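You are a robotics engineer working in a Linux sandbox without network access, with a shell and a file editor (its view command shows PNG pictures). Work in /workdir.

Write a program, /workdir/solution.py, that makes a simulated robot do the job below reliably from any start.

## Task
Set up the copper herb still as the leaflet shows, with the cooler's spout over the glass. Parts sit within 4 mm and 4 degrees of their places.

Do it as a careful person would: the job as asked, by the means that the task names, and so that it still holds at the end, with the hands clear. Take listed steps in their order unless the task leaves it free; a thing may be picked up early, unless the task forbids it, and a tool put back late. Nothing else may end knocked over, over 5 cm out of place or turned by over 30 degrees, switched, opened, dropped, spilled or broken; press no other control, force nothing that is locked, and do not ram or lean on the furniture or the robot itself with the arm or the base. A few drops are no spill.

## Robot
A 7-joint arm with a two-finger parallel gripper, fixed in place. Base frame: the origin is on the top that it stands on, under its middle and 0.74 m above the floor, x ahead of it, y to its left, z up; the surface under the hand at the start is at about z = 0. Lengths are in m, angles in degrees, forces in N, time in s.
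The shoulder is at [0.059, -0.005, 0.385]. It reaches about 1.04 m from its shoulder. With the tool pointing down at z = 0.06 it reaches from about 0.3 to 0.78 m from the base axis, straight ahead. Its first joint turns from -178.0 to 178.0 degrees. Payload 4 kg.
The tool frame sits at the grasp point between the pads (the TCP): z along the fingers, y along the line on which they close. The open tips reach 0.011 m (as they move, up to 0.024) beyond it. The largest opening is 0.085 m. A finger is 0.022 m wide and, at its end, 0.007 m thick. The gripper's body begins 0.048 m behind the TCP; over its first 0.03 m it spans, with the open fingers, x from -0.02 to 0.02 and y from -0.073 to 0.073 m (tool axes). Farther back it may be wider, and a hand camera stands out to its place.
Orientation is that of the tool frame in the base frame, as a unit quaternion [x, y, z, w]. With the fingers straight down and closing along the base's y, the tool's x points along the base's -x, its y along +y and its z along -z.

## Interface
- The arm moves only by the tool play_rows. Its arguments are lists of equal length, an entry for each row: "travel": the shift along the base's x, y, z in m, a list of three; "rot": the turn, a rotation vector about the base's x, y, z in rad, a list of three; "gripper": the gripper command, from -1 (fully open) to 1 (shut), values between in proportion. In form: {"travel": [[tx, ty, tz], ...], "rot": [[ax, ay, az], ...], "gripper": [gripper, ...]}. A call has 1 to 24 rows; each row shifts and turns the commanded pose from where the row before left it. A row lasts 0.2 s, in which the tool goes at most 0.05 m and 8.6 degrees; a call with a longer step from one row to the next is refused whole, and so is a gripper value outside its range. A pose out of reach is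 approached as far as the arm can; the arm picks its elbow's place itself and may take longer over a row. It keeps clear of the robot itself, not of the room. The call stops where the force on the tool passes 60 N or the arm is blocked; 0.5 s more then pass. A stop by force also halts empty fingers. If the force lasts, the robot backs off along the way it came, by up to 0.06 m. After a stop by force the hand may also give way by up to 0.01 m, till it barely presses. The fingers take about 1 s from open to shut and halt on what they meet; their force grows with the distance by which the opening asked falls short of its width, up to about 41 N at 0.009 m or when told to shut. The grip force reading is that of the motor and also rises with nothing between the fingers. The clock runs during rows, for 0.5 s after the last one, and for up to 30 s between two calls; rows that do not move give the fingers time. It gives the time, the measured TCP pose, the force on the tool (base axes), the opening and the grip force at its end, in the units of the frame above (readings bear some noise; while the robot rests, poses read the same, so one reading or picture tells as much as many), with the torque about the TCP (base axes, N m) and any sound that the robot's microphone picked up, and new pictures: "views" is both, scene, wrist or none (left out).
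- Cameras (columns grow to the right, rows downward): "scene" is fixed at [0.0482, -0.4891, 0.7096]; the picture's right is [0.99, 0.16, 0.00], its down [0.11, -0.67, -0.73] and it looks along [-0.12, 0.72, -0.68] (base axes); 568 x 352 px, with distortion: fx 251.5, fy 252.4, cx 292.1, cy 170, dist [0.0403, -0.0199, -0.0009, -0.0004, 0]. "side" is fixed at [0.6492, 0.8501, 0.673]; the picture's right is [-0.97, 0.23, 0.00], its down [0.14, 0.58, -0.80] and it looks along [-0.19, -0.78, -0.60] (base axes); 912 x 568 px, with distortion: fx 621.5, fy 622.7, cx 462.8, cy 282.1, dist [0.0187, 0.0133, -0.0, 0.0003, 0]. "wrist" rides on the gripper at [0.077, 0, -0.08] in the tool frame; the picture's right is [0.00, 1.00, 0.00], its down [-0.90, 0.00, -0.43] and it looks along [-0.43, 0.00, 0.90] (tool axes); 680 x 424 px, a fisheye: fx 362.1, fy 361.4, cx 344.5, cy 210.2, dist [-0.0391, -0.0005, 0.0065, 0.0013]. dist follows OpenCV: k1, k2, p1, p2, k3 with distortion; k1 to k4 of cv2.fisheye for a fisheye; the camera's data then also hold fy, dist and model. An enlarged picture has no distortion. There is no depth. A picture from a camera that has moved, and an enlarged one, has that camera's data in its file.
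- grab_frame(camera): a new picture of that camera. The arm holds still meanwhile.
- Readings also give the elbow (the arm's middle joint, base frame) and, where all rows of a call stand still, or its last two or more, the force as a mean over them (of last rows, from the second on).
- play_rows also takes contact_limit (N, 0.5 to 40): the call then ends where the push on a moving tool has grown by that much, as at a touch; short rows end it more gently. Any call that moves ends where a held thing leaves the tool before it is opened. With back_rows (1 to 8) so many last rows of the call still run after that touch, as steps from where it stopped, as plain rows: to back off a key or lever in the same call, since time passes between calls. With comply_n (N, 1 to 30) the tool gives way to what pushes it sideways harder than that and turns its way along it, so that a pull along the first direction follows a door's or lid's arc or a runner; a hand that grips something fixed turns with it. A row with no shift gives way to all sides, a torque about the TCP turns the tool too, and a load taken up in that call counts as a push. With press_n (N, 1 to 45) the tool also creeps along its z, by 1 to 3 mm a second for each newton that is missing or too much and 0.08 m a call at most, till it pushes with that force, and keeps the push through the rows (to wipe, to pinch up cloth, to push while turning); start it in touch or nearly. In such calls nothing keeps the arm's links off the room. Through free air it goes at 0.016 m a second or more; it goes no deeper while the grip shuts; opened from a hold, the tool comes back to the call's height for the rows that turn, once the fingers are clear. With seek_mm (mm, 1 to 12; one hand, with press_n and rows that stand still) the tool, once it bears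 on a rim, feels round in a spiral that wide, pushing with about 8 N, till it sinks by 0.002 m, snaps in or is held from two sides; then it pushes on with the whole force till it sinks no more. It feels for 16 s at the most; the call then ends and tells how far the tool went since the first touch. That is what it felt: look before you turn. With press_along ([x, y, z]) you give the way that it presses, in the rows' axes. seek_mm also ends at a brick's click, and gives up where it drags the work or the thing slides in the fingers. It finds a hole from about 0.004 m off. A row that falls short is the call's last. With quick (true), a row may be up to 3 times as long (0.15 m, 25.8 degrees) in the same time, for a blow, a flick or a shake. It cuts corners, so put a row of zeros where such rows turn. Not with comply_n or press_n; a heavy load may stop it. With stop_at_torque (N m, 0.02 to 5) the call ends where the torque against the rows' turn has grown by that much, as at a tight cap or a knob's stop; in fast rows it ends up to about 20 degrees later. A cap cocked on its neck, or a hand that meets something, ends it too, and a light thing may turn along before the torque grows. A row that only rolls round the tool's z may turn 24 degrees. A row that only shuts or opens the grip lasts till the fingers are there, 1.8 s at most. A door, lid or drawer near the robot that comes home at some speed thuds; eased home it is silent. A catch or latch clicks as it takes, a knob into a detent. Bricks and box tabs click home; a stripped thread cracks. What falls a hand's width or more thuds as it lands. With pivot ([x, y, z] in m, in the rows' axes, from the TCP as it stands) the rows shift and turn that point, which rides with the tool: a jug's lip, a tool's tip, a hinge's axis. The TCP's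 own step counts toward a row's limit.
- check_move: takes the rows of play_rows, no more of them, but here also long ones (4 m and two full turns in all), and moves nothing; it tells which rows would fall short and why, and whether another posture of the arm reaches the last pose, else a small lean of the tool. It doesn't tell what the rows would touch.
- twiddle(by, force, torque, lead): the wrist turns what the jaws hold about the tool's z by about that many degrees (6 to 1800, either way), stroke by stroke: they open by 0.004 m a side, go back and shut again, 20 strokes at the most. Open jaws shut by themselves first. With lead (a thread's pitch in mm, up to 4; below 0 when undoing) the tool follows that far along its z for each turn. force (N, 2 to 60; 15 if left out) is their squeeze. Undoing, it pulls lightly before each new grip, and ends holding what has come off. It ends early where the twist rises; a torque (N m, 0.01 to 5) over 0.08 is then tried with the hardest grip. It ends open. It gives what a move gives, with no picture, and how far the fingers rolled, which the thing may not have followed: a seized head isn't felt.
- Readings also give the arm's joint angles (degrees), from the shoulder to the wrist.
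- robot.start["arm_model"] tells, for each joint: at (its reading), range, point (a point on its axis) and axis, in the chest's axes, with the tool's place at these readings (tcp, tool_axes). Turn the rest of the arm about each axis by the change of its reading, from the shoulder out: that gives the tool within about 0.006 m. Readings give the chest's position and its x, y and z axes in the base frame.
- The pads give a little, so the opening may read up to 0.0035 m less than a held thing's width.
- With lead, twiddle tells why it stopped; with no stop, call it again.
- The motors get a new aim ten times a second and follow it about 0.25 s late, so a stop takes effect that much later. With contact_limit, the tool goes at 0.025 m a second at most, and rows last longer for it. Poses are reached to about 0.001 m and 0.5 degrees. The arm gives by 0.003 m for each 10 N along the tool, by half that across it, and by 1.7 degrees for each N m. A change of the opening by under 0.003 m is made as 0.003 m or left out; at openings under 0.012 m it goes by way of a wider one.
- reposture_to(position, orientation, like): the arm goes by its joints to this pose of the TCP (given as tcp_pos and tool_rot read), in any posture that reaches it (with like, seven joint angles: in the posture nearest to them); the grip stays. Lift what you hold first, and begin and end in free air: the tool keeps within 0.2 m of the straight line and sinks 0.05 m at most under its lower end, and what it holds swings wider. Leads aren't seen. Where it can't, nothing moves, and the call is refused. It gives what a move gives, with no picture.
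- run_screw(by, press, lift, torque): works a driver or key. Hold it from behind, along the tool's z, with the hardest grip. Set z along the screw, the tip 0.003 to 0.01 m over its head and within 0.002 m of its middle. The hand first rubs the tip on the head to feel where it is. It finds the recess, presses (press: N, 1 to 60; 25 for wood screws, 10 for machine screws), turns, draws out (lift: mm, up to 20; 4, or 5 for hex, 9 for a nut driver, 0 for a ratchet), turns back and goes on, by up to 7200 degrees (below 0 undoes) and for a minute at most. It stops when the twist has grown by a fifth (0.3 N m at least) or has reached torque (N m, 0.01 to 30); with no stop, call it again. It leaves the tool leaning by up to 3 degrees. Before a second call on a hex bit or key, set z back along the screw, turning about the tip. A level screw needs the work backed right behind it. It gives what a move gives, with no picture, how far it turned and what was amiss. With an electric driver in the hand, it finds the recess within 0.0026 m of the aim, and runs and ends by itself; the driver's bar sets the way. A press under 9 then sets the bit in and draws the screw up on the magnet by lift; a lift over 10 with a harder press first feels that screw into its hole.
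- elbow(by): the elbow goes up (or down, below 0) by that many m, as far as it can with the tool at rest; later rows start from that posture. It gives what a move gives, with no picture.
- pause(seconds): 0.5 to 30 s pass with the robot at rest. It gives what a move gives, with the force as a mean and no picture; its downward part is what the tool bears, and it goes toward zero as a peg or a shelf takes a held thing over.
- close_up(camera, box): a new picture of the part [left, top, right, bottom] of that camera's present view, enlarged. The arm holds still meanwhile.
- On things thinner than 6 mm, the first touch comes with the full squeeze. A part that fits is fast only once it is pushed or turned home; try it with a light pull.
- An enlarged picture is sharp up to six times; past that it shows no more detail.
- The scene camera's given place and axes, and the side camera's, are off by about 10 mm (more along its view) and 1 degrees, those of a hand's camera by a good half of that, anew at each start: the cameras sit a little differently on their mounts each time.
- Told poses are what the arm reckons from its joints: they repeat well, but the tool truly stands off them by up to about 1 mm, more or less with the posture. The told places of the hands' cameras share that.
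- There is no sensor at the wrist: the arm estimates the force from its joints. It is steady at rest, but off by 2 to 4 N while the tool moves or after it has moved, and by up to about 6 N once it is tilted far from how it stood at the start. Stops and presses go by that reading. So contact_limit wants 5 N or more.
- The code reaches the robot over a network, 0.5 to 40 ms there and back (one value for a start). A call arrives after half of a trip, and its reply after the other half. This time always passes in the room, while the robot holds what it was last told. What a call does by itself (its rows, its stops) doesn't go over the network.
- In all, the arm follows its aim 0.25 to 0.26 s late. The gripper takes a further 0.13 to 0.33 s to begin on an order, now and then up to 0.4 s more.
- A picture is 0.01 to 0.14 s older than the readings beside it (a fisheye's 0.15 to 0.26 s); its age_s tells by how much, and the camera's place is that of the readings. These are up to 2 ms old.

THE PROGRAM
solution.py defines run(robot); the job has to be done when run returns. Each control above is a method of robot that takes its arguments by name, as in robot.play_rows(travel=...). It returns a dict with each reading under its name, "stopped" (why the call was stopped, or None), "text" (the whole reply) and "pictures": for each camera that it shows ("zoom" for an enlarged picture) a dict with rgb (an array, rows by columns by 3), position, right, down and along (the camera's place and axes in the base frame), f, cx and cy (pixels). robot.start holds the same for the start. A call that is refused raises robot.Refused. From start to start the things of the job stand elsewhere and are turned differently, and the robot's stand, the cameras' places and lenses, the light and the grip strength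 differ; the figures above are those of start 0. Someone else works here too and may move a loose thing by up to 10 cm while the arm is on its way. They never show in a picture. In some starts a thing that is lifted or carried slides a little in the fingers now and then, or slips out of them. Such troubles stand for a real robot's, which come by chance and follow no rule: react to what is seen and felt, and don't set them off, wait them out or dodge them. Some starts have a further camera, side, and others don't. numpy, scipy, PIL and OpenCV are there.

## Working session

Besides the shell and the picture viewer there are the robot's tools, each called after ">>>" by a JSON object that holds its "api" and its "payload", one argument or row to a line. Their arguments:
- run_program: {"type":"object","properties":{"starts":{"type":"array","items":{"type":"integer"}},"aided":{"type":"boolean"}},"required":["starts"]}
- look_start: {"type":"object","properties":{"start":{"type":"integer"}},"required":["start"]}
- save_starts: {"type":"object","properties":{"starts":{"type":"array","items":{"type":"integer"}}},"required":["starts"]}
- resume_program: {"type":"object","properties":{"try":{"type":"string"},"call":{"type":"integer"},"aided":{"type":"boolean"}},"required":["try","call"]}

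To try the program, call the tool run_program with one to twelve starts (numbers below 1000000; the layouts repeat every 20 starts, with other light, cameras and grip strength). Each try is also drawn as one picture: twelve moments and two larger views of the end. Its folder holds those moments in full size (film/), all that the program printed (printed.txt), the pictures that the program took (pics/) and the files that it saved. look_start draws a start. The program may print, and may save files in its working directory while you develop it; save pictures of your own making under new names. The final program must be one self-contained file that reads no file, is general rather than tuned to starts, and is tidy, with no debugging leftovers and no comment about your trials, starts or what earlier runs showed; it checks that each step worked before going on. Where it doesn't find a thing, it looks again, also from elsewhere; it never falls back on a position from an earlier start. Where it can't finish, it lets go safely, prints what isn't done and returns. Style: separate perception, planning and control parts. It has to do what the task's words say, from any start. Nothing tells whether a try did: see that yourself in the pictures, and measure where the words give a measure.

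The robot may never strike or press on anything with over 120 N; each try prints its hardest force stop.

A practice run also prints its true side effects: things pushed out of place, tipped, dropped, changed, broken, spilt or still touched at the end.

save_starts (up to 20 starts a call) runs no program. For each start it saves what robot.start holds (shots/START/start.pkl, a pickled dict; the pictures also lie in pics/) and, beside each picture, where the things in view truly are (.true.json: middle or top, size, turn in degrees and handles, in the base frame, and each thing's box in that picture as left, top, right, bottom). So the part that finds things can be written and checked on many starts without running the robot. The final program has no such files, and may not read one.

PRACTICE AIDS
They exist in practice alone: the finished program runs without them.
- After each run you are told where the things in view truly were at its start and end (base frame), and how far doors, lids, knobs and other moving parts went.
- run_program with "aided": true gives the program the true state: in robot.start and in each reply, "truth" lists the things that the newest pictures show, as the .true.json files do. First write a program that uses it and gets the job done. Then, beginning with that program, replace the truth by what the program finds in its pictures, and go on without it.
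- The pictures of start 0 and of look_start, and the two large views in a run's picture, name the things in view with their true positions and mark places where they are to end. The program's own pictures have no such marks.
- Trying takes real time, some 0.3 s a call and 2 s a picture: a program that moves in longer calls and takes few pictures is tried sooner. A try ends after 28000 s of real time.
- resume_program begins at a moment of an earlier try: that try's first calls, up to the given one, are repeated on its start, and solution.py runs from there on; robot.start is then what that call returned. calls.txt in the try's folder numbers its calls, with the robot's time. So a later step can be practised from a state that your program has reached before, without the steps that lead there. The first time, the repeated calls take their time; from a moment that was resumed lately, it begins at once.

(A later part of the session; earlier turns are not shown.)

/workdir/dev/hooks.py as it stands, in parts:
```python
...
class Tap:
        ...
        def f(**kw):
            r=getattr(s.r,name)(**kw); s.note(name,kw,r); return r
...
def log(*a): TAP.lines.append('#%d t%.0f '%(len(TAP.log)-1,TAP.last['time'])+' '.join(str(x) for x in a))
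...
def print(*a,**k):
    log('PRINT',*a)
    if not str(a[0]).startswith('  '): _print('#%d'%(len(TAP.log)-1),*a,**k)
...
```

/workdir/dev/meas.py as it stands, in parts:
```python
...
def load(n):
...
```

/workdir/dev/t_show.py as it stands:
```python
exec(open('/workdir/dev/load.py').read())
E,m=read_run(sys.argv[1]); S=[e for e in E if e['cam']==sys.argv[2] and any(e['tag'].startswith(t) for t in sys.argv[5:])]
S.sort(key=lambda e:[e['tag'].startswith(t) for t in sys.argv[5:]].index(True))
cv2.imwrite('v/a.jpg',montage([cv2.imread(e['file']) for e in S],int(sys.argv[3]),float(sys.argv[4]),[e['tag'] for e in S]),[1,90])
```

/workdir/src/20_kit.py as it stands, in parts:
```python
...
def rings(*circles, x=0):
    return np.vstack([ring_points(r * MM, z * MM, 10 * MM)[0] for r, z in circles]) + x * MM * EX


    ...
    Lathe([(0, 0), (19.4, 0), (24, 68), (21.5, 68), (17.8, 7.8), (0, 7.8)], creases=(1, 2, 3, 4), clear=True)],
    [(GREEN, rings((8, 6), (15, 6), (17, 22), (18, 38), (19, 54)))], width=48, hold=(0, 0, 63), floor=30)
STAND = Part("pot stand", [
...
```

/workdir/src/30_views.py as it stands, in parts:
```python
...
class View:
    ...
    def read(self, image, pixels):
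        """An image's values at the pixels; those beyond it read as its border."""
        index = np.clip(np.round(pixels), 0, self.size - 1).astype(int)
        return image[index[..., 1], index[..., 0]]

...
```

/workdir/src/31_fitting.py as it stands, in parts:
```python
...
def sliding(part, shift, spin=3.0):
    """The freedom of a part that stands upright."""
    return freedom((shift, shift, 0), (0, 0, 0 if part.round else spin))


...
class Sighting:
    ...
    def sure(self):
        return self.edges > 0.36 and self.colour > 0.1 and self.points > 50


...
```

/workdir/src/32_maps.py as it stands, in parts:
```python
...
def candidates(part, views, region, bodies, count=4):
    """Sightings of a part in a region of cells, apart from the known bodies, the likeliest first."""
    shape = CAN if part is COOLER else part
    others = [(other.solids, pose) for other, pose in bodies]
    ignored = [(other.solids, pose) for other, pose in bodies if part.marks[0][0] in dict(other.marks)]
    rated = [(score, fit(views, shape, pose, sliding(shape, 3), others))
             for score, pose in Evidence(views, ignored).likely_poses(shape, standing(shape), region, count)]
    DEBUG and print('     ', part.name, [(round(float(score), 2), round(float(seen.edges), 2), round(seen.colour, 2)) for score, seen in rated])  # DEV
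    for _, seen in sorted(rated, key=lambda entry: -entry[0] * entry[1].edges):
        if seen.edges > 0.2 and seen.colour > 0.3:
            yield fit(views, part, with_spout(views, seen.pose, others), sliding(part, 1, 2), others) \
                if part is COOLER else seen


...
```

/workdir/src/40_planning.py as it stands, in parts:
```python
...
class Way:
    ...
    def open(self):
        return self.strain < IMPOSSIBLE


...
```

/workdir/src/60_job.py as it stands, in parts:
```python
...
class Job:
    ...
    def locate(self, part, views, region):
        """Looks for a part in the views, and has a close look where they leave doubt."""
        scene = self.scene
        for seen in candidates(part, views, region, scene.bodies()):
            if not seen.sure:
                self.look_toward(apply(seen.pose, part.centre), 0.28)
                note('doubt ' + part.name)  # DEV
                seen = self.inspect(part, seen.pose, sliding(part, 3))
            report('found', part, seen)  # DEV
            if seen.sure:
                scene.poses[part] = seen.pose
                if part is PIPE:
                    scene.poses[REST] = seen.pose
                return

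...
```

View /workdir/v/a.jpg

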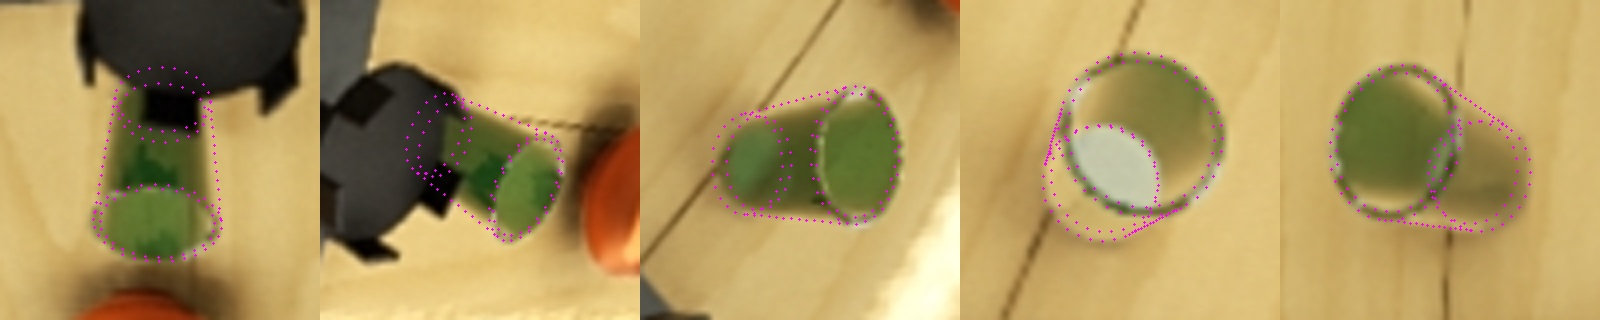

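```bash
cd /workdir && cat > dev/ed.py <<'EOF'
class F:
    def __init__(s,p): s.p='/workdir/'+p; s.s=open(s.p).read()
    def __enter__(s): return s
    def __exit__(s,*e):
        if e[0] is None: open(s.p,'w').write(s.s)
    def rep(s,a,b):
        assert s.s.count(a)==1,(s.s.count(a),a); s.s=s.s.replace(a,b)
    def cut(s,a,b,new):
        "replace from a up to (not including) b; b None = to the end"
        assert s.s.count(a)==1,(s.s.count(a),a); i=s.s.index(a); j=s.s.index(b,i+1) if b else len(s.s); s.s=s.s[:i]+new+s.s[j:]
EOF
PYTHONPATH=dev python - <<'EOF'
from ed import F
with F('src/20_kit.py') as f: f.rep("rings((8, 6), (15, 6), (17, 22), (18, 38), (19, 54))","rings((10, 20), (14, 38), (16, 54), (8, 64), (18, 66))")
with F('src/31_fitting.py') as f: f.rep("self.edges > 0.36 and","self.edges > 0.15 and")
with F('src/32_maps.py') as f:
    f.rep("sliding(shape, 3), others))","sliding(shape, 5), others))"); f.rep("seen.edges > 0.2 and seen.colour > 0.3","seen.edges > 0.08 and seen.colour > 0.25")
with F('src/60_job.py') as f: f.rep("            if not seen.sure:\n                self.look_toward","            if seen.edges < 0.22:\n                self.look_toward")
EOF
python dev/t_g.py runs/010_start12 runs/010_start9 runs/013_start7 runs/011_start{0,13,14} | cut -c1-170; ./mk.sh dev
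```

```text
runs/010_start12 0.67 [ 2. -1.] [(array([ 0.23, -0.45]), np.float64(0.3)), (array([ 0.22, -0.45]), np.float64(0.3)), (array([ 0.19, -0.44]), np.float64(0.3))]
runs/010_start12 0.26 [ 27. -11.] [(array([34.23, -6.92]), np.float64(0.05)), (array([34.69, -7.01]), np.float64(0.05)), (array([ 0.19, -0.44]), np.float64(0.3))]
runs/010_start9 0.47 [ 0. -4.] [(array([ 1.3 , -0.61]), np.float64(0.33)), (array([ 1.29, -0.6 ]), np.float64(0.33)), (array([ 1.22, -0.59]), np.float64(0.34))]
runs/010_start9 0.24 [10. 21.] [(array([18.03, 23.29]), np.float64(0.04)), (array([18.05, 23.25]), np.float64(0.04)), (array([ 1.22, -0.59]), np.float64(0.34))]
runs/010_start9 0.22 [-15. -24.] [(array([-20.35, -28.75]), np.float64(0.06)), (array([-11.91, -34.02]), np.float64(0.06)), (array([ 1.22, -0.59]), np.float64(0.34))]
runs/013_start7 0.59 [2. 1.] [(array([ 1.32, -0.57]), np.float64(0.28)), (array([ 1.32, -0.57]), np.float64(0.28)), (array([ 1.26, -0.56]), np.float64(0.28))]
runs/013_start7 0.19 [ 17. -19.] [(array([ 20.57, -18.58]), np.float64(0.03)), (array([ 25.77, -14.46]), np.float64(0.03)), (array([ 1.26, -0.56]), np.float64(0.28))]
runs/011_start0 0.55 [-1. -1.] [(array([-0.82, -0.79]), np.float64(0.36)), (array([-0.82, -0.78]), np.float64(0.35)), (array([-0.76, -0.72]), np.float64(0.36))]
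runs/011_start0 0.29 [-16. -21.] [(array([-10.95, -18.9 ]), np.float64(0.07)), (array([-10.92, -18.9 ]), np.float64(0.07)), (array([-0.76, -0.72]), np.float64(0.36))]
runs/011_start0 0.21 [14. 19.] [(array([16.32, 18.  ]), np.float64(0.01)), (array([11.54,  9.04]), np.float64(0.04)), (array([-0.76, -0.72]), np.float64(0.36))]
runs/011_start13 0.68 [ 3. -2.] [(array([0.74, 1.3 ]), np.float64(0.31)), (array([0.72, 1.3 ]), np.float64(0.31)), (array([0.69, 1.23]), np.float64(0.32))]
runs/011_start13 0.23 [28.  3.] [(array([29.9 ,  7.79]), np.float64(0.04)), (array([40.01,  7.14]), np.float64(0.06)), (array([0.69, 1.23]), np.float64(0.32))]
runs/011_start13 0.17 [ 18. -22.] [(array([ 16.88, -25.88]), np.float64(0.01)), (array([ 22.54, -36.84]), np.float64(0.04)), (array([0.69, 1.23]), np.float64(0.32))]
runs/011_start14 0.66 [ 5. -3.] [(array([1.29, 0.14]), np.float64(0.22)), (array([1.29, 0.14]), np.float64(0.22)), (array([1.15, 0.15]), np.float64(0.22))]
1602 solution.py
```

>>> {"api": "run_program", "payload": {
  "starts": [2,3,4,5,6,19],
  "aided": true
}}

```text
start 2: the program ran to its end; ended at 409 s after 234 calls; force stops 0; side effects: none; picture: runs/014_start2/film.png
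truly, at the start (base frame, m): still base middle [0.162, -0.462, 0.058], turned -1.0 degrees; spirit burner middle [0.203, -0.046, 0.02], turned 12.0 degrees; iron pot stand middle [0.161, -0.232, 0.029], turned -23.0 degrees; copper still pot middle [0.378, -0.146, 0.047], turned 4.0 degrees; herb basket middle [0.392, 0.017, 0.022], turned 71.0 degrees; copper onion dome middle [0.155, -0.705, 0.044], turned 13.0 degrees; liqueur glass middle [0.315, -0.673, 0.034], turned 113.0 degrees; copper cooler middle [0.157, -0.581, 0.053], turned 172.0 degrees; swan neck pipe middle [0.426, -0.385, 0.074], turned -89.0 degrees; pipe rest middle [0.426, -0.385, 0.04], turned -89.0 degrees; leaflet middle [0.605, -0.419, 0.133], turned -81.0 degrees
truly, at the end (base frame, m): still base middle [0.162, -0.462, 0.058], turned -1.0 degrees; spirit burner middle [0.072, -0.461, 0.035], turned -95.0 degrees; iron pot stand middle [0.071, -0.46, 0.044], turned -54.0 degrees; copper still pot middle [0.071, -0.46, 0.113], turned -56.0 degrees; herb basket middle [0.07, -0.46, 0.154], turned -141.0 degrees; copper onion dome middle [0.071, -0.461, 0.21], turned 12.0 degrees; liqueur glass middle [0.275, -0.464, 0.049], turned 67.0 degrees; copper cooler middle [0.228, -0.463, 0.153], turned -1.0 degrees; swan neck pipe middle [0.139, -0.462, 0.249], turned -1.0 degrees

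start 3: the program ran to its end; ended at 377 s after 221 calls; force stops 0; side effects: none; picture: runs/014_start3/film.png
truly, at the start (base frame, m): still base middle [0.429, -0.228, 0.058], turned 35.0 degrees; spirit burner middle [0.431, -0.008, 0.02], turned -43.0 degrees; iron pot stand middle [0.317, 0.062, 0.029], turned 100.0 degrees; copper still pot middle [0.532, 0.072, 0.047], turned -55.0 degrees; herb basket middle [0.366, 0.2, 0.022], turned 147.0 degrees; copper onion dome middle [0.748, -0.403, 0.044], turned -125.0 degrees; liqueur glass middle [0.58, -0.282, 0.034], turned -156.0 degrees; copper cooler middle [0.758, -0.225, 0.053], turned -92.0 degrees; swan neck pipe middle [0.644, -0.098, 0.074], turned -60.0 degrees; pipe rest middle [0.644, -0.098, 0.04], turned -60.0 degrees; leaflet middle [0.809, 0.087, 0.133], turned -50.0 degrees
truly, at the end (base frame, m): still base middle [0.429, -0.228, 0.058], turned 35.0 degrees; spirit burner middle [0.354, -0.28, 0.035], turned -82.0 degrees; iron pot stand middle [0.354, -0.28, 0.044], turned 47.0 degrees; copper still pot middle [0.354, -0.279, 0.113], turned -25.0 degrees; herb basket middle [0.327, 0.225, 0.027], turned 144.0 degrees; copper onion dome middle [0.748, -0.403, 0.044], turned -125.0 degrees; liqueur glass middle [0.52, -0.164, 0.049], turned -150.0 degrees; copper cooler middle [0.758, -0.225, 0.053], turned -92.0 degrees; swan neck pipe middle [0.644, -0.098, 0.074], turned -60.0 degrees; wicker basket middle [0.46, 0.403, 0.065], turned -43.0 degrees; ball of twine middle [0.24, 0.297, 0.035], turned -45.0 degrees
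#143 the way is blocked for the herb basket
#221 Not done: the herb basket is not to be found

start 4: the program ran to its end; ended at 416 s after 245 calls; force stops 0; side effects: none; picture: runs/014_start4/film.png
truly, at the start (base frame, m): still base middle [0.464, 0.184, 0.058], turned 39.0 degrees; spirit burner middle [0.663, 0.203, 0.02], turned -30.0 degrees; iron pot stand middle [0.797, 0.429, 0.029], turned 139.0 degrees; copper still pot middle [0.75, 0.135, 0.047], turned -132.0 degrees; herb basket middle [0.699, 0.341, 0.022], turned -19.0 degrees; copper onion dome middle [0.298, -0.137, 0.044], turned -101.0 degrees; liqueur glass middle [0.366, -0.023, 0.034], turned 10.0 degrees; copper cooler middle [0.471, -0.151, 0.053], turned 170.0 degrees; swan neck pipe middle [0.577, 0.013, 0.074], turned -150.0 degrees; pipe rest middle [0.577, 0.013, 0.04], turned -150.0 degrees
truly, at the end (base frame, m): still base middle [0.464, 0.184, 0.058], turned 39.0 degrees; spirit burner middle [0.394, 0.127, 0.035], turned -96.0 degrees; iron pot stand middle [0.395, 0.126, 0.044], turned 28.0 degrees; copper still pot middle [0.395, 0.125, 0.113], turned -178.0 degrees; herb basket middle [0.395, 0.125, 0.154], turned 42.0 degrees; copper onion dome middle [0.395, 0.125, 0.21], turned -56.0 degrees; liqueur glass middle [0.551, 0.253, 0.049], turned 50.0 degrees; copper cooler middle [0.515, 0.225, 0.153], turned 39.0 degrees; swan neck pipe middle [0.447, 0.168, 0.249], turned 39.0 degrees; pipe rest middle [0.577, 0.013, 0.04], turned -150.0 degrees

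start 5: the program ran to its end; ended at 435 s after 251 calls; force stops 0; side effects: none; picture: runs/014_start5/film.png
truly, at the start (base frame, m): still base middle [0.547, 0.222, 0.058], turned 1.0 degrees; spirit burner middle [0.264, 0.337, 0.02], turned -33.0 degrees; iron pot stand middle [0.288, 0.155, 0.029], turned 157.0 degrees; copper still pot middle [0.384, 0.391, 0.047], turned 4.0 degrees; herb basket middle [0.1, 0.29, 0.022], turned 83.0 degrees; copper onion dome middle [0.885, 0.353, 0.044], turned 51.0 degrees; liqueur glass middle [0.73, 0.108, 0.034], turned 58.0 degrees; copper cooler middle [0.75, 0.336, 0.053], turned 99.0 degrees; swan neck pipe middle [0.602, 0.34, 0.074], turned -4.0 degrees; pipe rest middle [0.602, 0.34, 0.04], turned -4.0 degrees; leaflet middle [0.56, 0.631, 0.133], turned -6.0 degrees
truly, at the end (base frame, m): still base middle [0.547, 0.222, 0.058], turned 1.0 degrees; spirit burner middle [0.457, 0.222, 0.035], turned -47.0 degrees; iron pot stand middle [0.457, 0.221, 0.044], turned 144.0 degrees; copper still pot middle [0.458, 0.221, 0.113], turned -11.0 degrees; herb basket middle [0.458, 0.22, 0.154], turned 38.0 degrees; copper onion dome middle [0.458, 0.22, 0.21], turned 6.0 degrees; liqueur glass middle [0.659, 0.224, 0.049], turned 74.0 degrees; copper cooler middle [0.613, 0.222, 0.153], turned 0.0 degrees; swan neck pipe middle [0.525, 0.222, 0.249], turned 1.0 degrees; pipe rest middle [0.602, 0.34, 0.04], turned -4.0 degrees
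#52 the spirit burner is not where it was

start 6: the program ran to its end; ended at 254 s after 144 calls; force stops 0; side effects: none; picture: runs/014_start6/film.png
truly, at the start (base frame, m): still base middle [0.164, 0.322, 0.058], turned 124.0 degrees; spirit burner middle [0.352, 0.652, 0.02], turned -157.0 degrees; iron pot stand middle [0.125, 0.562, 0.029], turned 179.0 degrees; copper still pot middle [0.41, 0.53, 0.047], turned -170.0 degrees; herb basket middle [0.269, 0.592, 0.022], turned -88.0 degrees; copper onion dome middle [0.216, -0.074, 0.044], turned 28.0 degrees; liqueur glass middle [0.429, 0.33, 0.034], turned -70.0 degrees; copper cooler middle [0.356, 0.1, 0.053], turned -25.0 degrees; swan neck pipe middle [0.35, 0.301, 0.074], turned -90.0 degrees; pipe rest middle [0.35, 0.301, 0.04], turned -90.0 degrees; leaflet middle [0.619, 0.353, 0.133], turned -86.0 degrees; lid middle [0.65, 0.02, 0.167], turned -90.0 degrees; glass storage jar middle [0.65, 0.02, 0.082], turned -90.0 degrees; funnel middle [0.51, -0.07, 0.063], turned -70.0 degrees
truly, at the end (base frame, m): still base middle [0.164, 0.322, 0.058], turned 124.0 degrees; spirit burner middle [0.214, 0.248, 0.035], turned 73.0 degrees; iron pot stand middle [0.125, 0.562, 0.029], turned 179.0 degrees; copper still pot middle [0.41, 0.53, 0.047], turned -170.0 degrees; herb basket middle [0.269, 0.592, 0.022], turned -88.0 degrees; copper onion dome middle [0.216, -0.074, 0.044], turned 28.0 degrees; liqueur glass middle [0.429, 0.33, 0.034], turned -70.0 degrees; copper cooler middle [0.356, 0.1, 0.053], turned -25.0 degrees; swan neck pipe middle [0.35, 0.301, 0.074], turned -90.0 degrees
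#63 the spirit burner slipped out of the fingers
#144 Not done: the spirit burner is not to be found

start 19: the program ran to its end; ended at 340 s after 216 calls; force stops 0; side effects: none; picture: runs/014_start19/film.png
truly, at the start (base frame, m): still base middle [0.5, -0.21, 0.058], turned 180.0 degrees; spirit burner middle [0.913, -0.233, 0.02], turned -170.0 degrees; iron pot stand middle [0.743, -0.136, 0.029], turned 175.0 degrees; copper still pot middle [0.665, -0.343, 0.047], turned 0.0 degrees; herb basket middle [0.781, -0.247, 0.022], turned -19.0 degrees; copper onion dome middle [0.165, -0.298, 0.044], turned 28.0 degrees; liqueur glass middle [0.284, -0.261, 0.034], turned -46.0 degrees; copper cooler middle [0.267, -0.072, 0.053], turned 117.0 degrees; swan neck pipe middle [0.458, -0.352, 0.074], turned 170.0 degrees; pipe rest middle [0.458, -0.352, 0.04], turned 170.0 degrees; leaflet middle [0.535, -0.543, 0.133], turned -174.0 degrees; lid middle [0.17, -0.6, 0.167], turned -180.0 degrees; funnel middle [0.08, -0.46, 0.063], turned -160.0 degrees; glass storage jar middle [0.17, -0.6, 0.082], turned -180.0 degrees
truly, at the end (base frame, m): still base middle [0.5, -0.21, 0.058], turned 180.0 degrees; spirit burner middle [0.591, -0.211, 0.035], turned 85.0 degrees; iron pot stand middle [0.59, -0.21, 0.044], turned 161.0 degrees; copper still pot middle [0.59, -0.211, 0.113], turned 16.0 degrees; herb basket middle [0.59, -0.211, 0.154], turned -1.0 degrees; copper onion dome middle [0.59, -0.212, 0.21], turned 100.0 degrees; liqueur glass middle [0.389, -0.211, 0.049], turned -32.0 degrees; copper cooler middle [0.436, -0.214, 0.153], turned -169.0 degrees; swan neck pipe middle [0.523, -0.211, 0.249], turned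 179.0 degrees; pipe rest middle [0.458, -0.352, 0.04], turned 170.0 degrees
```

```bash
cd /workdir && cat > dev/calls.py <<'EOF'
import pickle,sys
L=pickle.load(open(sys.argv[1]+'/log.pkl','rb'))
std={'stopped','text','time','tcp_pos','tool_rot','wrist_force','moment','grip_width','gripper_force','joint angles','elbow','truth','chest position','chest axes','mean force',"joints allow a turn about the tool's z of",'call','name','tag','tcp','rot','w','pics','cal','poses','held'}
for e in L[int(sys.argv[2]):int(sys.argv[3])+1]:
    print(e['call'],e['name'],e['tag'],e.get('time'),e['tcp'],'w',e['w'],e.get('gripper_force'),e.get('wrist_force'),e.get('stopped'),{k:str(v)[:90] for k,v in e.items() if k not in std} or '')
    if len(sys.argv)>4:
        for t in e.get('truth') or []:
            if sys.argv[4] in t['name']: print('     ',t['centre'],t['yaw'],t['tilt'])
EOF
python dev/calls.py runs/014_start3 138 147 basket; python dev/calls.py runs/014_start6 56 66 burner; grep -E 'cooler' runs/014_start19/log.txt | cut -c1-150; grep -hE 'touch .*(True|False)' runs/014*/log.txt | awk -F'[][]' '{split($2,a," "); if (a[3]>1.8||a[3]<-1.8) print}' | cut -c1-100
```

```text
138 pause open herb basket 243.8 [0.3654, 0.197, 0.0535] w 0.0802 0.0 [-0.8, 3.6, 0.1] None 
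      [0.366, 0.2, 0.022] 147.0 0
      [0.46, 0.403, 0.065] -43.0 0
139 close_up open herb basket None [0.3654, 0.197, 0.0535] w 0.0802 None None None {'2.90 times; it has an f, cx and cy of its own': ''}
      [0.366, 0.2, 0.022] 147.0 0
      [0.46, 0.403, 0.065] -43.0 0
140 play_rows open herb basket 246.0 [0.3653, 0.1969, 0.0535] w 0.0547 40.4 [-0.3, 3.2, 1.0] None 
      [0.365, 0.2, 0.022] 147.0 0
      [0.46, 0.403, 0.065] -43.0 0
141 pause shut herb basket 247.0 [0.3653, 0.1969, 0.0535] w 0.0547 40.2 [-0.5, 3.2, 1.1] None 
      [0.365, 0.2, 0.022] 147.0 0
      [0.46, 0.403, 0.065] -43.0 0
142 close_up shut herb basket None [0.3653, 0.1969, 0.0535] w 0.0547 None None None {'2.91 times; it has an f, cx and cy of its own': ''}
      [0.365, 0.2, 0.022] 147.0 0
      [0.46, 0.403, 0.065] -43.0 0
143 play_rows shut herb basket 248.5 [0.3652, 0.1969, 0.0836] w 0.0547 40.0 [-0.1, 1.1, -1.1] None 
      [0.365, 0.2, 0.052] 147.0 0
      [0.46, 0.403, 0.065] -43.0 0
144 play_rows shut herb basket 250.1 [0.3656, 0.1968, 0.0834] w 0.0799 0.0 [-0.3, 1.0, -1.2] None 
      [0.327, 0.225, 0.027] 144.0 81
      [0.46, 0.403, 0.065] -43.0 0
145 play_rows shut herb basket 253.8 [0.3648, 0.1533, 0.1499] w 0.0799 0.1 [1.2, 0.6, 1.2] None 
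      [0.327, 0.225, 0.027] 144.0 81
      [0.46, 0.403, 0.065] -43.0 0
146 play_rows search herb basket 257.3 [0.4219, 0.1045, 0.2341] w 0.0799 0.1 [0.9, 1.5, 0.4] None 
      [0.327, 0.225, 0.027] 144.0 81
      [0.46, 0.403, 0.065] -43.0 0
147 pause search herb basket 258.3 [0.4214, 0.1041, 0.2348] w 0.0799 0.0 [0.9, 1.9, -0.5] None 
      [0.327, 0.225, 0.027] 144.0 81
      [0.46, 0.403, 0.065] -43.0 0
56 close_up shut spirit burner None [0.349, 0.652, 0.0345] w 0.0481 None None None {'3.36 times; it has an f, cx and cy of its own': ''}
      [0.352, 0.652, 0.02] -157.0 0
57 play_rows shut spirit burner 114.9 [0.3487, 0.6519, 0.0645] w 0.0481 26.6 [1.1, -1.5, -2.7] None 
      [0.351, 0.652, 0.05] -157.0 0
58 play_rows shut spirit burner 120.3 [0.2741, 0.3849, 0.1067] w 0.0481 27.1 [0.5, -2.6, -0.8] None 
      [0.274, 0.382, 0.092] 116.0 0
59 play_rows shut spirit burner 123.2 [0.2178, 0.25, 0.0711] w 0.0481 27.1 [0.6, -1.6, -0.6] None 
      [0.215, 0.247, 0.057] 71.0 0
60 pause above spirit burner 124.2 [0.2171, 0.2505, 0.0714] w 0.0481 27.5 [0.6, -2.0, -0.7] None 
      [0.215, 0.248, 0.057] 71.0 0
61 close_up above spirit burner None [0.2171, 0.2505, 0.0714] w 0.0481 None None None {'3.37 times; it has an f, cx and cy of its own': ''}
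      [0.215, 0.248, 0.057] 71.0 0
62 play_rows above spirit burner 125.4 [0.2176, 0.2506, 0.0636] w 0.0481 27.9 [-0.4, -1.3, 0.7] None 
      [0.216, 0.248, 0.049] 71.0 1
63 play_rows above spirit burner 127.3 [0.2183, 0.2513, 0.0615] w 0.0428 13.5 [0.1, -1.6, 11.8] stopped in row 7: the force on the tool changed by as much as was asked; the commanded pose now lies on the row's line, as far along as the tool got {'stopped in row 7': 'the force on the tool changed by as much as was asked; the commanded pose now lies on the '}
      [0.214, 0.247, 0.035] 71.0 0
64 play_rows above spirit burner 129.8 [0.2183, 0.2513, 0.0614] w 0.0725 0.1 [1.3, -1.3, 2.0] None 
      [0.214, 0.248, 0.035] 73.0 0
65 play_rows above spirit burner 133.5 [0.2388, 0.2725, 0.1319] w 0.0725 0.1 [-0.2, -3.4, 1.7] None 
      [0.214, 0.248, 0.035] 73.0 0
66 play_rows search spirit burner 136.4 [0.2717, 0.346, 0.2352] w 0.0725 0.1 [-0.6, -2.1, 1.5] None 
      [0.214, 0.248, 0.035] 73.0 0
#35 t56 PRINT       cooler [(0.5, 0.24, 0.82), (0.2, 0.03, 0.0), (0.14, 0.07, 0.48), (0.12, 0.06, 0.62)]
#35 t56 found cooler e0.23 c0.81 n917 lean 0.0 err [0.3 0.6 0. ] yaw -0.2 tilt 0
#172 t273 PRINT    plan cooler: cost 1.4 pick 0.8 try 0 swing 0.0 q [-21.  38.   0. 116.   1.  51.   2.] -> [-11.  38.   0.  86.  21.  71.  46.]
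#176 t280 hover cooler e0.42 c0.91 n379 lean 0.0 err [-0.  0.  0.] yaw 0.2 tilt 0
#179 t286 open cooler e0.29 c0.99 n386 lean 0.0 err [-0.5  0.5  0. ] yaw -0.2 tilt 0
#182 t289 shut cooler e0.28 c0.99 n306 lean 0.0 err [-0.8  1.   0. ] yaw -1.2 tilt 0
#186 t296 above cooler e0.45 c0.96 n303 lean 0.7 err [0.1 3.3 2.1] yaw -10.5 tilt 1 change [-1.3 -1.6 -1.5] [-0.3 -0.7 -0.5]
#188 t301 touch cooler [-0.5 -0.1  0.4] [-1.1 -1.6 -1.9] True
#190 t302 touch cooler e0.40 c0.93 n301 lean 0.4 err [0.3 3.3 1. ] yaw -10.1 tilt 0 change [-0.3 -0.1 -0.1] [-0.2  0.2  0.6]
#194 t307 done cooler e0.46 c0.90 n341 lean 0.0 err [-0.3  3.8  0.4] yaw -11.3 tilt 0
#76 t135 touch glass [ 0.1 -0.2 12. ] [-1.3 -1.   1.3] True
#210 t334 touch pipe [ 0.4 -0.5  1.9] [-3.6 -0.4  0.7] True
#182 t334 touch dome [ 0.5 -0.4  2.3] [1.  2.6 1. ] True
#228 t404 touch pipe [ 0.3 -0.4 -1.9] [0.  2.2 2. ] True
#245 t430 touch pipe [-0.1  0.5 -2. ] [ 1.  -1.2  0.7] True
```

```bash
cd /workdir && grep -l '0.2 12\. ' runs/014*/log.txt; grep -E ' glass e' runs/014_start2/log.txt | cut -c1-150; python dev/calls.py runs/014_start19 180 186 cooler | cut -c1-130; python dev/calls.py runs/014_start2 70 78 liq | cut -c1-130; python dev/t_show.py runs/014_start19 zoom 6 0.47 'hover cooler' 'shut cooler' 'above cooler' 'done cooler' 'shut pipe' 'done pipe'
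```

```text
runs/014_start19/log.txt
#42 t78 found glass e0.27 c0.93 n817 lean 0.0 err [0.5 0.2 0. ] yaw 0.0 tilt 0
#72 t147 hover glass e0.44 c0.57 n257 lean 0.0 err [-0.5  0.3  0. ] yaw 0.0 tilt 0
#75 t152 open glass e0.37 c0.78 n325 lean 0.0 err [-0.2  0.1  0. ] yaw 0.0 tilt 0
#78 t156 shut glass e0.36 c0.80 n282 lean 0.0 err [-0.2  0.1  0. ] yaw 0.0 tilt 0
#83 t164 above glass e0.29 c0.73 n278 lean 0.3 err [-0.8  0.5  1.7] yaw 0.0 tilt 0 change [-0.5 -0.8  1.8] [-0.2  0.3 -0. ]
#87 t169 touch glass e0.25 c0.83 n279 lean 0.2 err [-1.4  0.3  1.5] yaw 0.0 tilt 0 change [-0.   0.1 -0.2] [ 0.   0.2 -0. ]
#91 t173 done glass e0.30 c0.88 n265 lean 0.0 err [-0.9  0.2  0. ] yaw 0.0 tilt 0
180 play_rows open cooler 288.0 [0.2794, -0.0913, 0.0706] w 0.058 34.3 [-1.3, -0.4, 1.4] None 
      [0.267, -0.073, 0.053] 118.0 0
181 pause shut cooler 289.0 [0.2795, -0.0914, 0.0706] w 0.058 34.4 [-1.4, -0.8, 0.8] None 
      [0.267, -0.073, 0.053] 118.0 0
182 close_up shut cooler None [0.2795, -0.0914, 0.0706] w 0.058 None None None {'1.49 times; it has an f, cx and cy of its own': '
      [0.267, -0.073, 0.053] 118.0 0
183 play_rows shut cooler 290.5 [0.2784, -0.0914, 0.1006] w 0.058 34.5 [-1.3, -0.6, -0.6] None 
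      [0.266, -0.073, 0.083] 118.0 0
184 play_rows shut cooler 294.6 [0.4587, -0.2078, 0.2019] w 0.0571 31.0 [-1.5, -0.7, -1.9] None 
      [0.437, -0.213, 0.181] -170.0 1
185 pause above cooler 295.6 [0.4589, -0.2073, 0.2023] w 0.0571 31.4 [-1.0, -1.0, -1.7] None 
      [0.437, -0.212, 0.182] -170.0 1
186 close_up above cooler None [0.4589, -0.2073, 0.2023] w 0.0571 None None None {'1.50 times; it has an f, cx and cy of its own':
      [0.437, -0.212, 0.182] -170.0 1
70 play_rows done spirit burner 145.9 [0.3296, -0.6576, 0.1585] w 0.0724 0.1 [-0.2, 1.1, -0.3] None 
      [0.315, -0.673, 0.034] 113.0 0
      [0.67, -0.88, 0.127] -80.0 0
71 pause hover glass 147.0 [0.3297, -0.658, 0.1589] w 0.0724 0.1 [-0.6, 1.0, 0.4] None 
      [0.315, -0.673, 0.034] 113.0 0
      [0.67, -0.88, 0.127] -80.0 0
72 close_up hover glass None [0.3297, -0.658, 0.1589] w 0.0724 None None None {'4.85 times; it has an f, cx and cy of its own': ''
      [0.315, -0.673, 0.034] 113.0 0
      [0.67, -0.88, 0.127] -80.0 0
73 play_rows hover glass 151.5 [0.3163, -0.6713, 0.0699] w 0.0724 0.0 [1.5, 0.9, 1.7] None 
      [0.315, -0.673, 0.034] 113.0 0
      [0.67, -0.88, 0.127] -80.0 0
74 pause open glass 152.5 [0.3164, -0.6714, 0.0702] w 0.0724 0.2 [1.4, 0.8, 1.6] None 
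      [0.315, -0.673, 0.034] 113.0 0
      [0.67, -0.88, 0.127] -80.0 0
75 close_up open glass None [0.3164, -0.6714, 0.0702] w 0.0724 None None None {'2.65 times; it has an f, cx and cy of its own': ''
      [0.315, -0.673, 0.034] 113.0 0
      [0.67, -0.88, 0.127] -80.0 0
76 play_rows open glass 154.5 [0.3164, -0.6714, 0.0703] w 0.0471 29.1 [1.5, 1.0, 1.8] None 
      [0.315, -0.673, 0.034] 113.0 0
      [0.67, -0.88, 0.127] -80.0 0
77 pause shut glass 155.5 [0.3164, -0.6714, 0.0703] w 0.0471 30.0 [1.4, 1.1, 2.0] None 
      [0.315, -0.673, 0.034] 113.0 0
      [0.67, -0.88, 0.127] -80.0 0
78 close_up shut glass None [0.3164, -0.6714, 0.0703] w 0.0471 None None None {'2.65 times; it has an f, cx and cy of its own': ''
      [0.315, -0.673, 0.034] 113.0 0
      [0.67, -0.88, 0.127] -80.0 0
```

View /workdir/v/a.jpg

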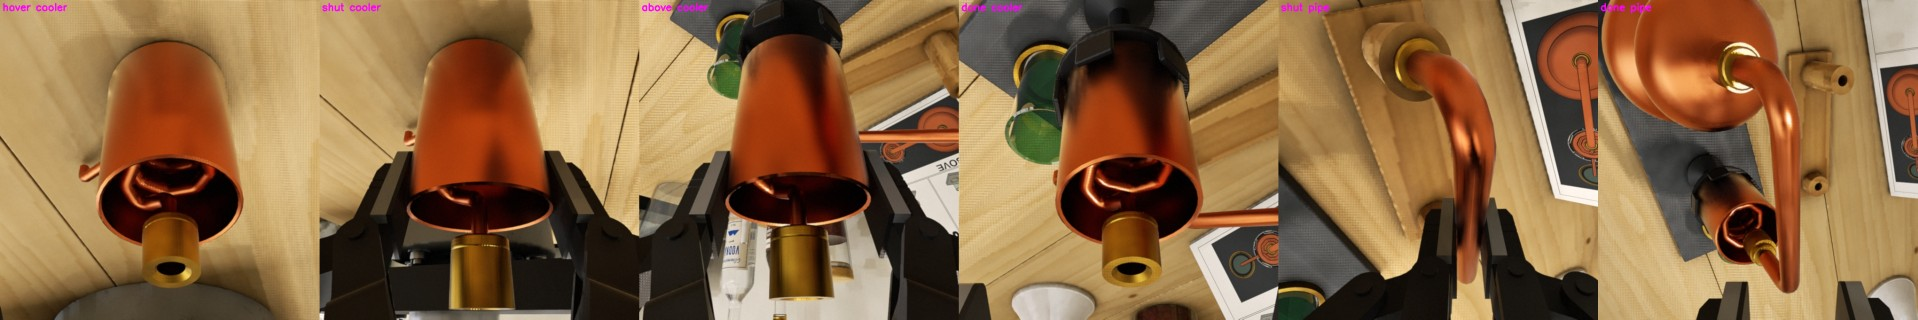

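```bash
cd /workdir && wc -l src/*.py dev/*.py && cat mk.sh
```

```text
   235 src/10_geometry.py
   133 src/20_kit.py
   137 src/30_views.py
   179 src/31_fitting.py
   211 src/32_maps.py
   343 src/40_planning.py
    79 src/50_arm.py
   240 src/60_job.py
    88 dev/aided1.py
    44 dev/cal0.py
     8 dev/calls.py
    10 dev/ed.py
    45 dev/hooks.py
    28 dev/load.py
    49 dev/meas.py
    75 dev/meas2.py
    15 dev/meas3.py
    14 dev/meas4.py
     9 dev/meas5.py
     9 dev/meas6.py
    13 dev/mont.py
    45 dev/old_sift.py
    98 dev/probe_lib.py
    12 dev/scene.py
    20 dev/shapes0.py
    26 dev/survey1.py
    24 dev/t_cal.py
     7 dev/t_cls.py
    11 dev/t_clut.py
    30 dev/t_col.py
    19 dev/t_det.py
    17 dev/t_fit.py
    17 dev/t_g.py
    14 dev/t_gold.py
    15 dev/t_jug.py
    10 dev/t_map.py
     5 dev/t_mask.py
    10 dev/t_mount.py
     9 dev/t_p1.py
     4 dev/t_p2.py
    10 dev/t_plan.py
     4 dev/t_show.py
    21 dev/t_sim.py
     9 dev/t_tw.py
     9 dev/t_v.py
    19 dev/tap.py
  2429 total
#!/bin/bash
# mk.sh dev [extra.py] | final
cd /workdir
if [ "$1" = dev ]; then cat src/[1-6]*.py dev/hooks.py $2 > solution.py; else cat src/[1-6]*.py | grep -v '# DEV' > solution.py; fi
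python -c "import ast;ast.parse(open('solution.py').read())" && wc -l solution.py
```

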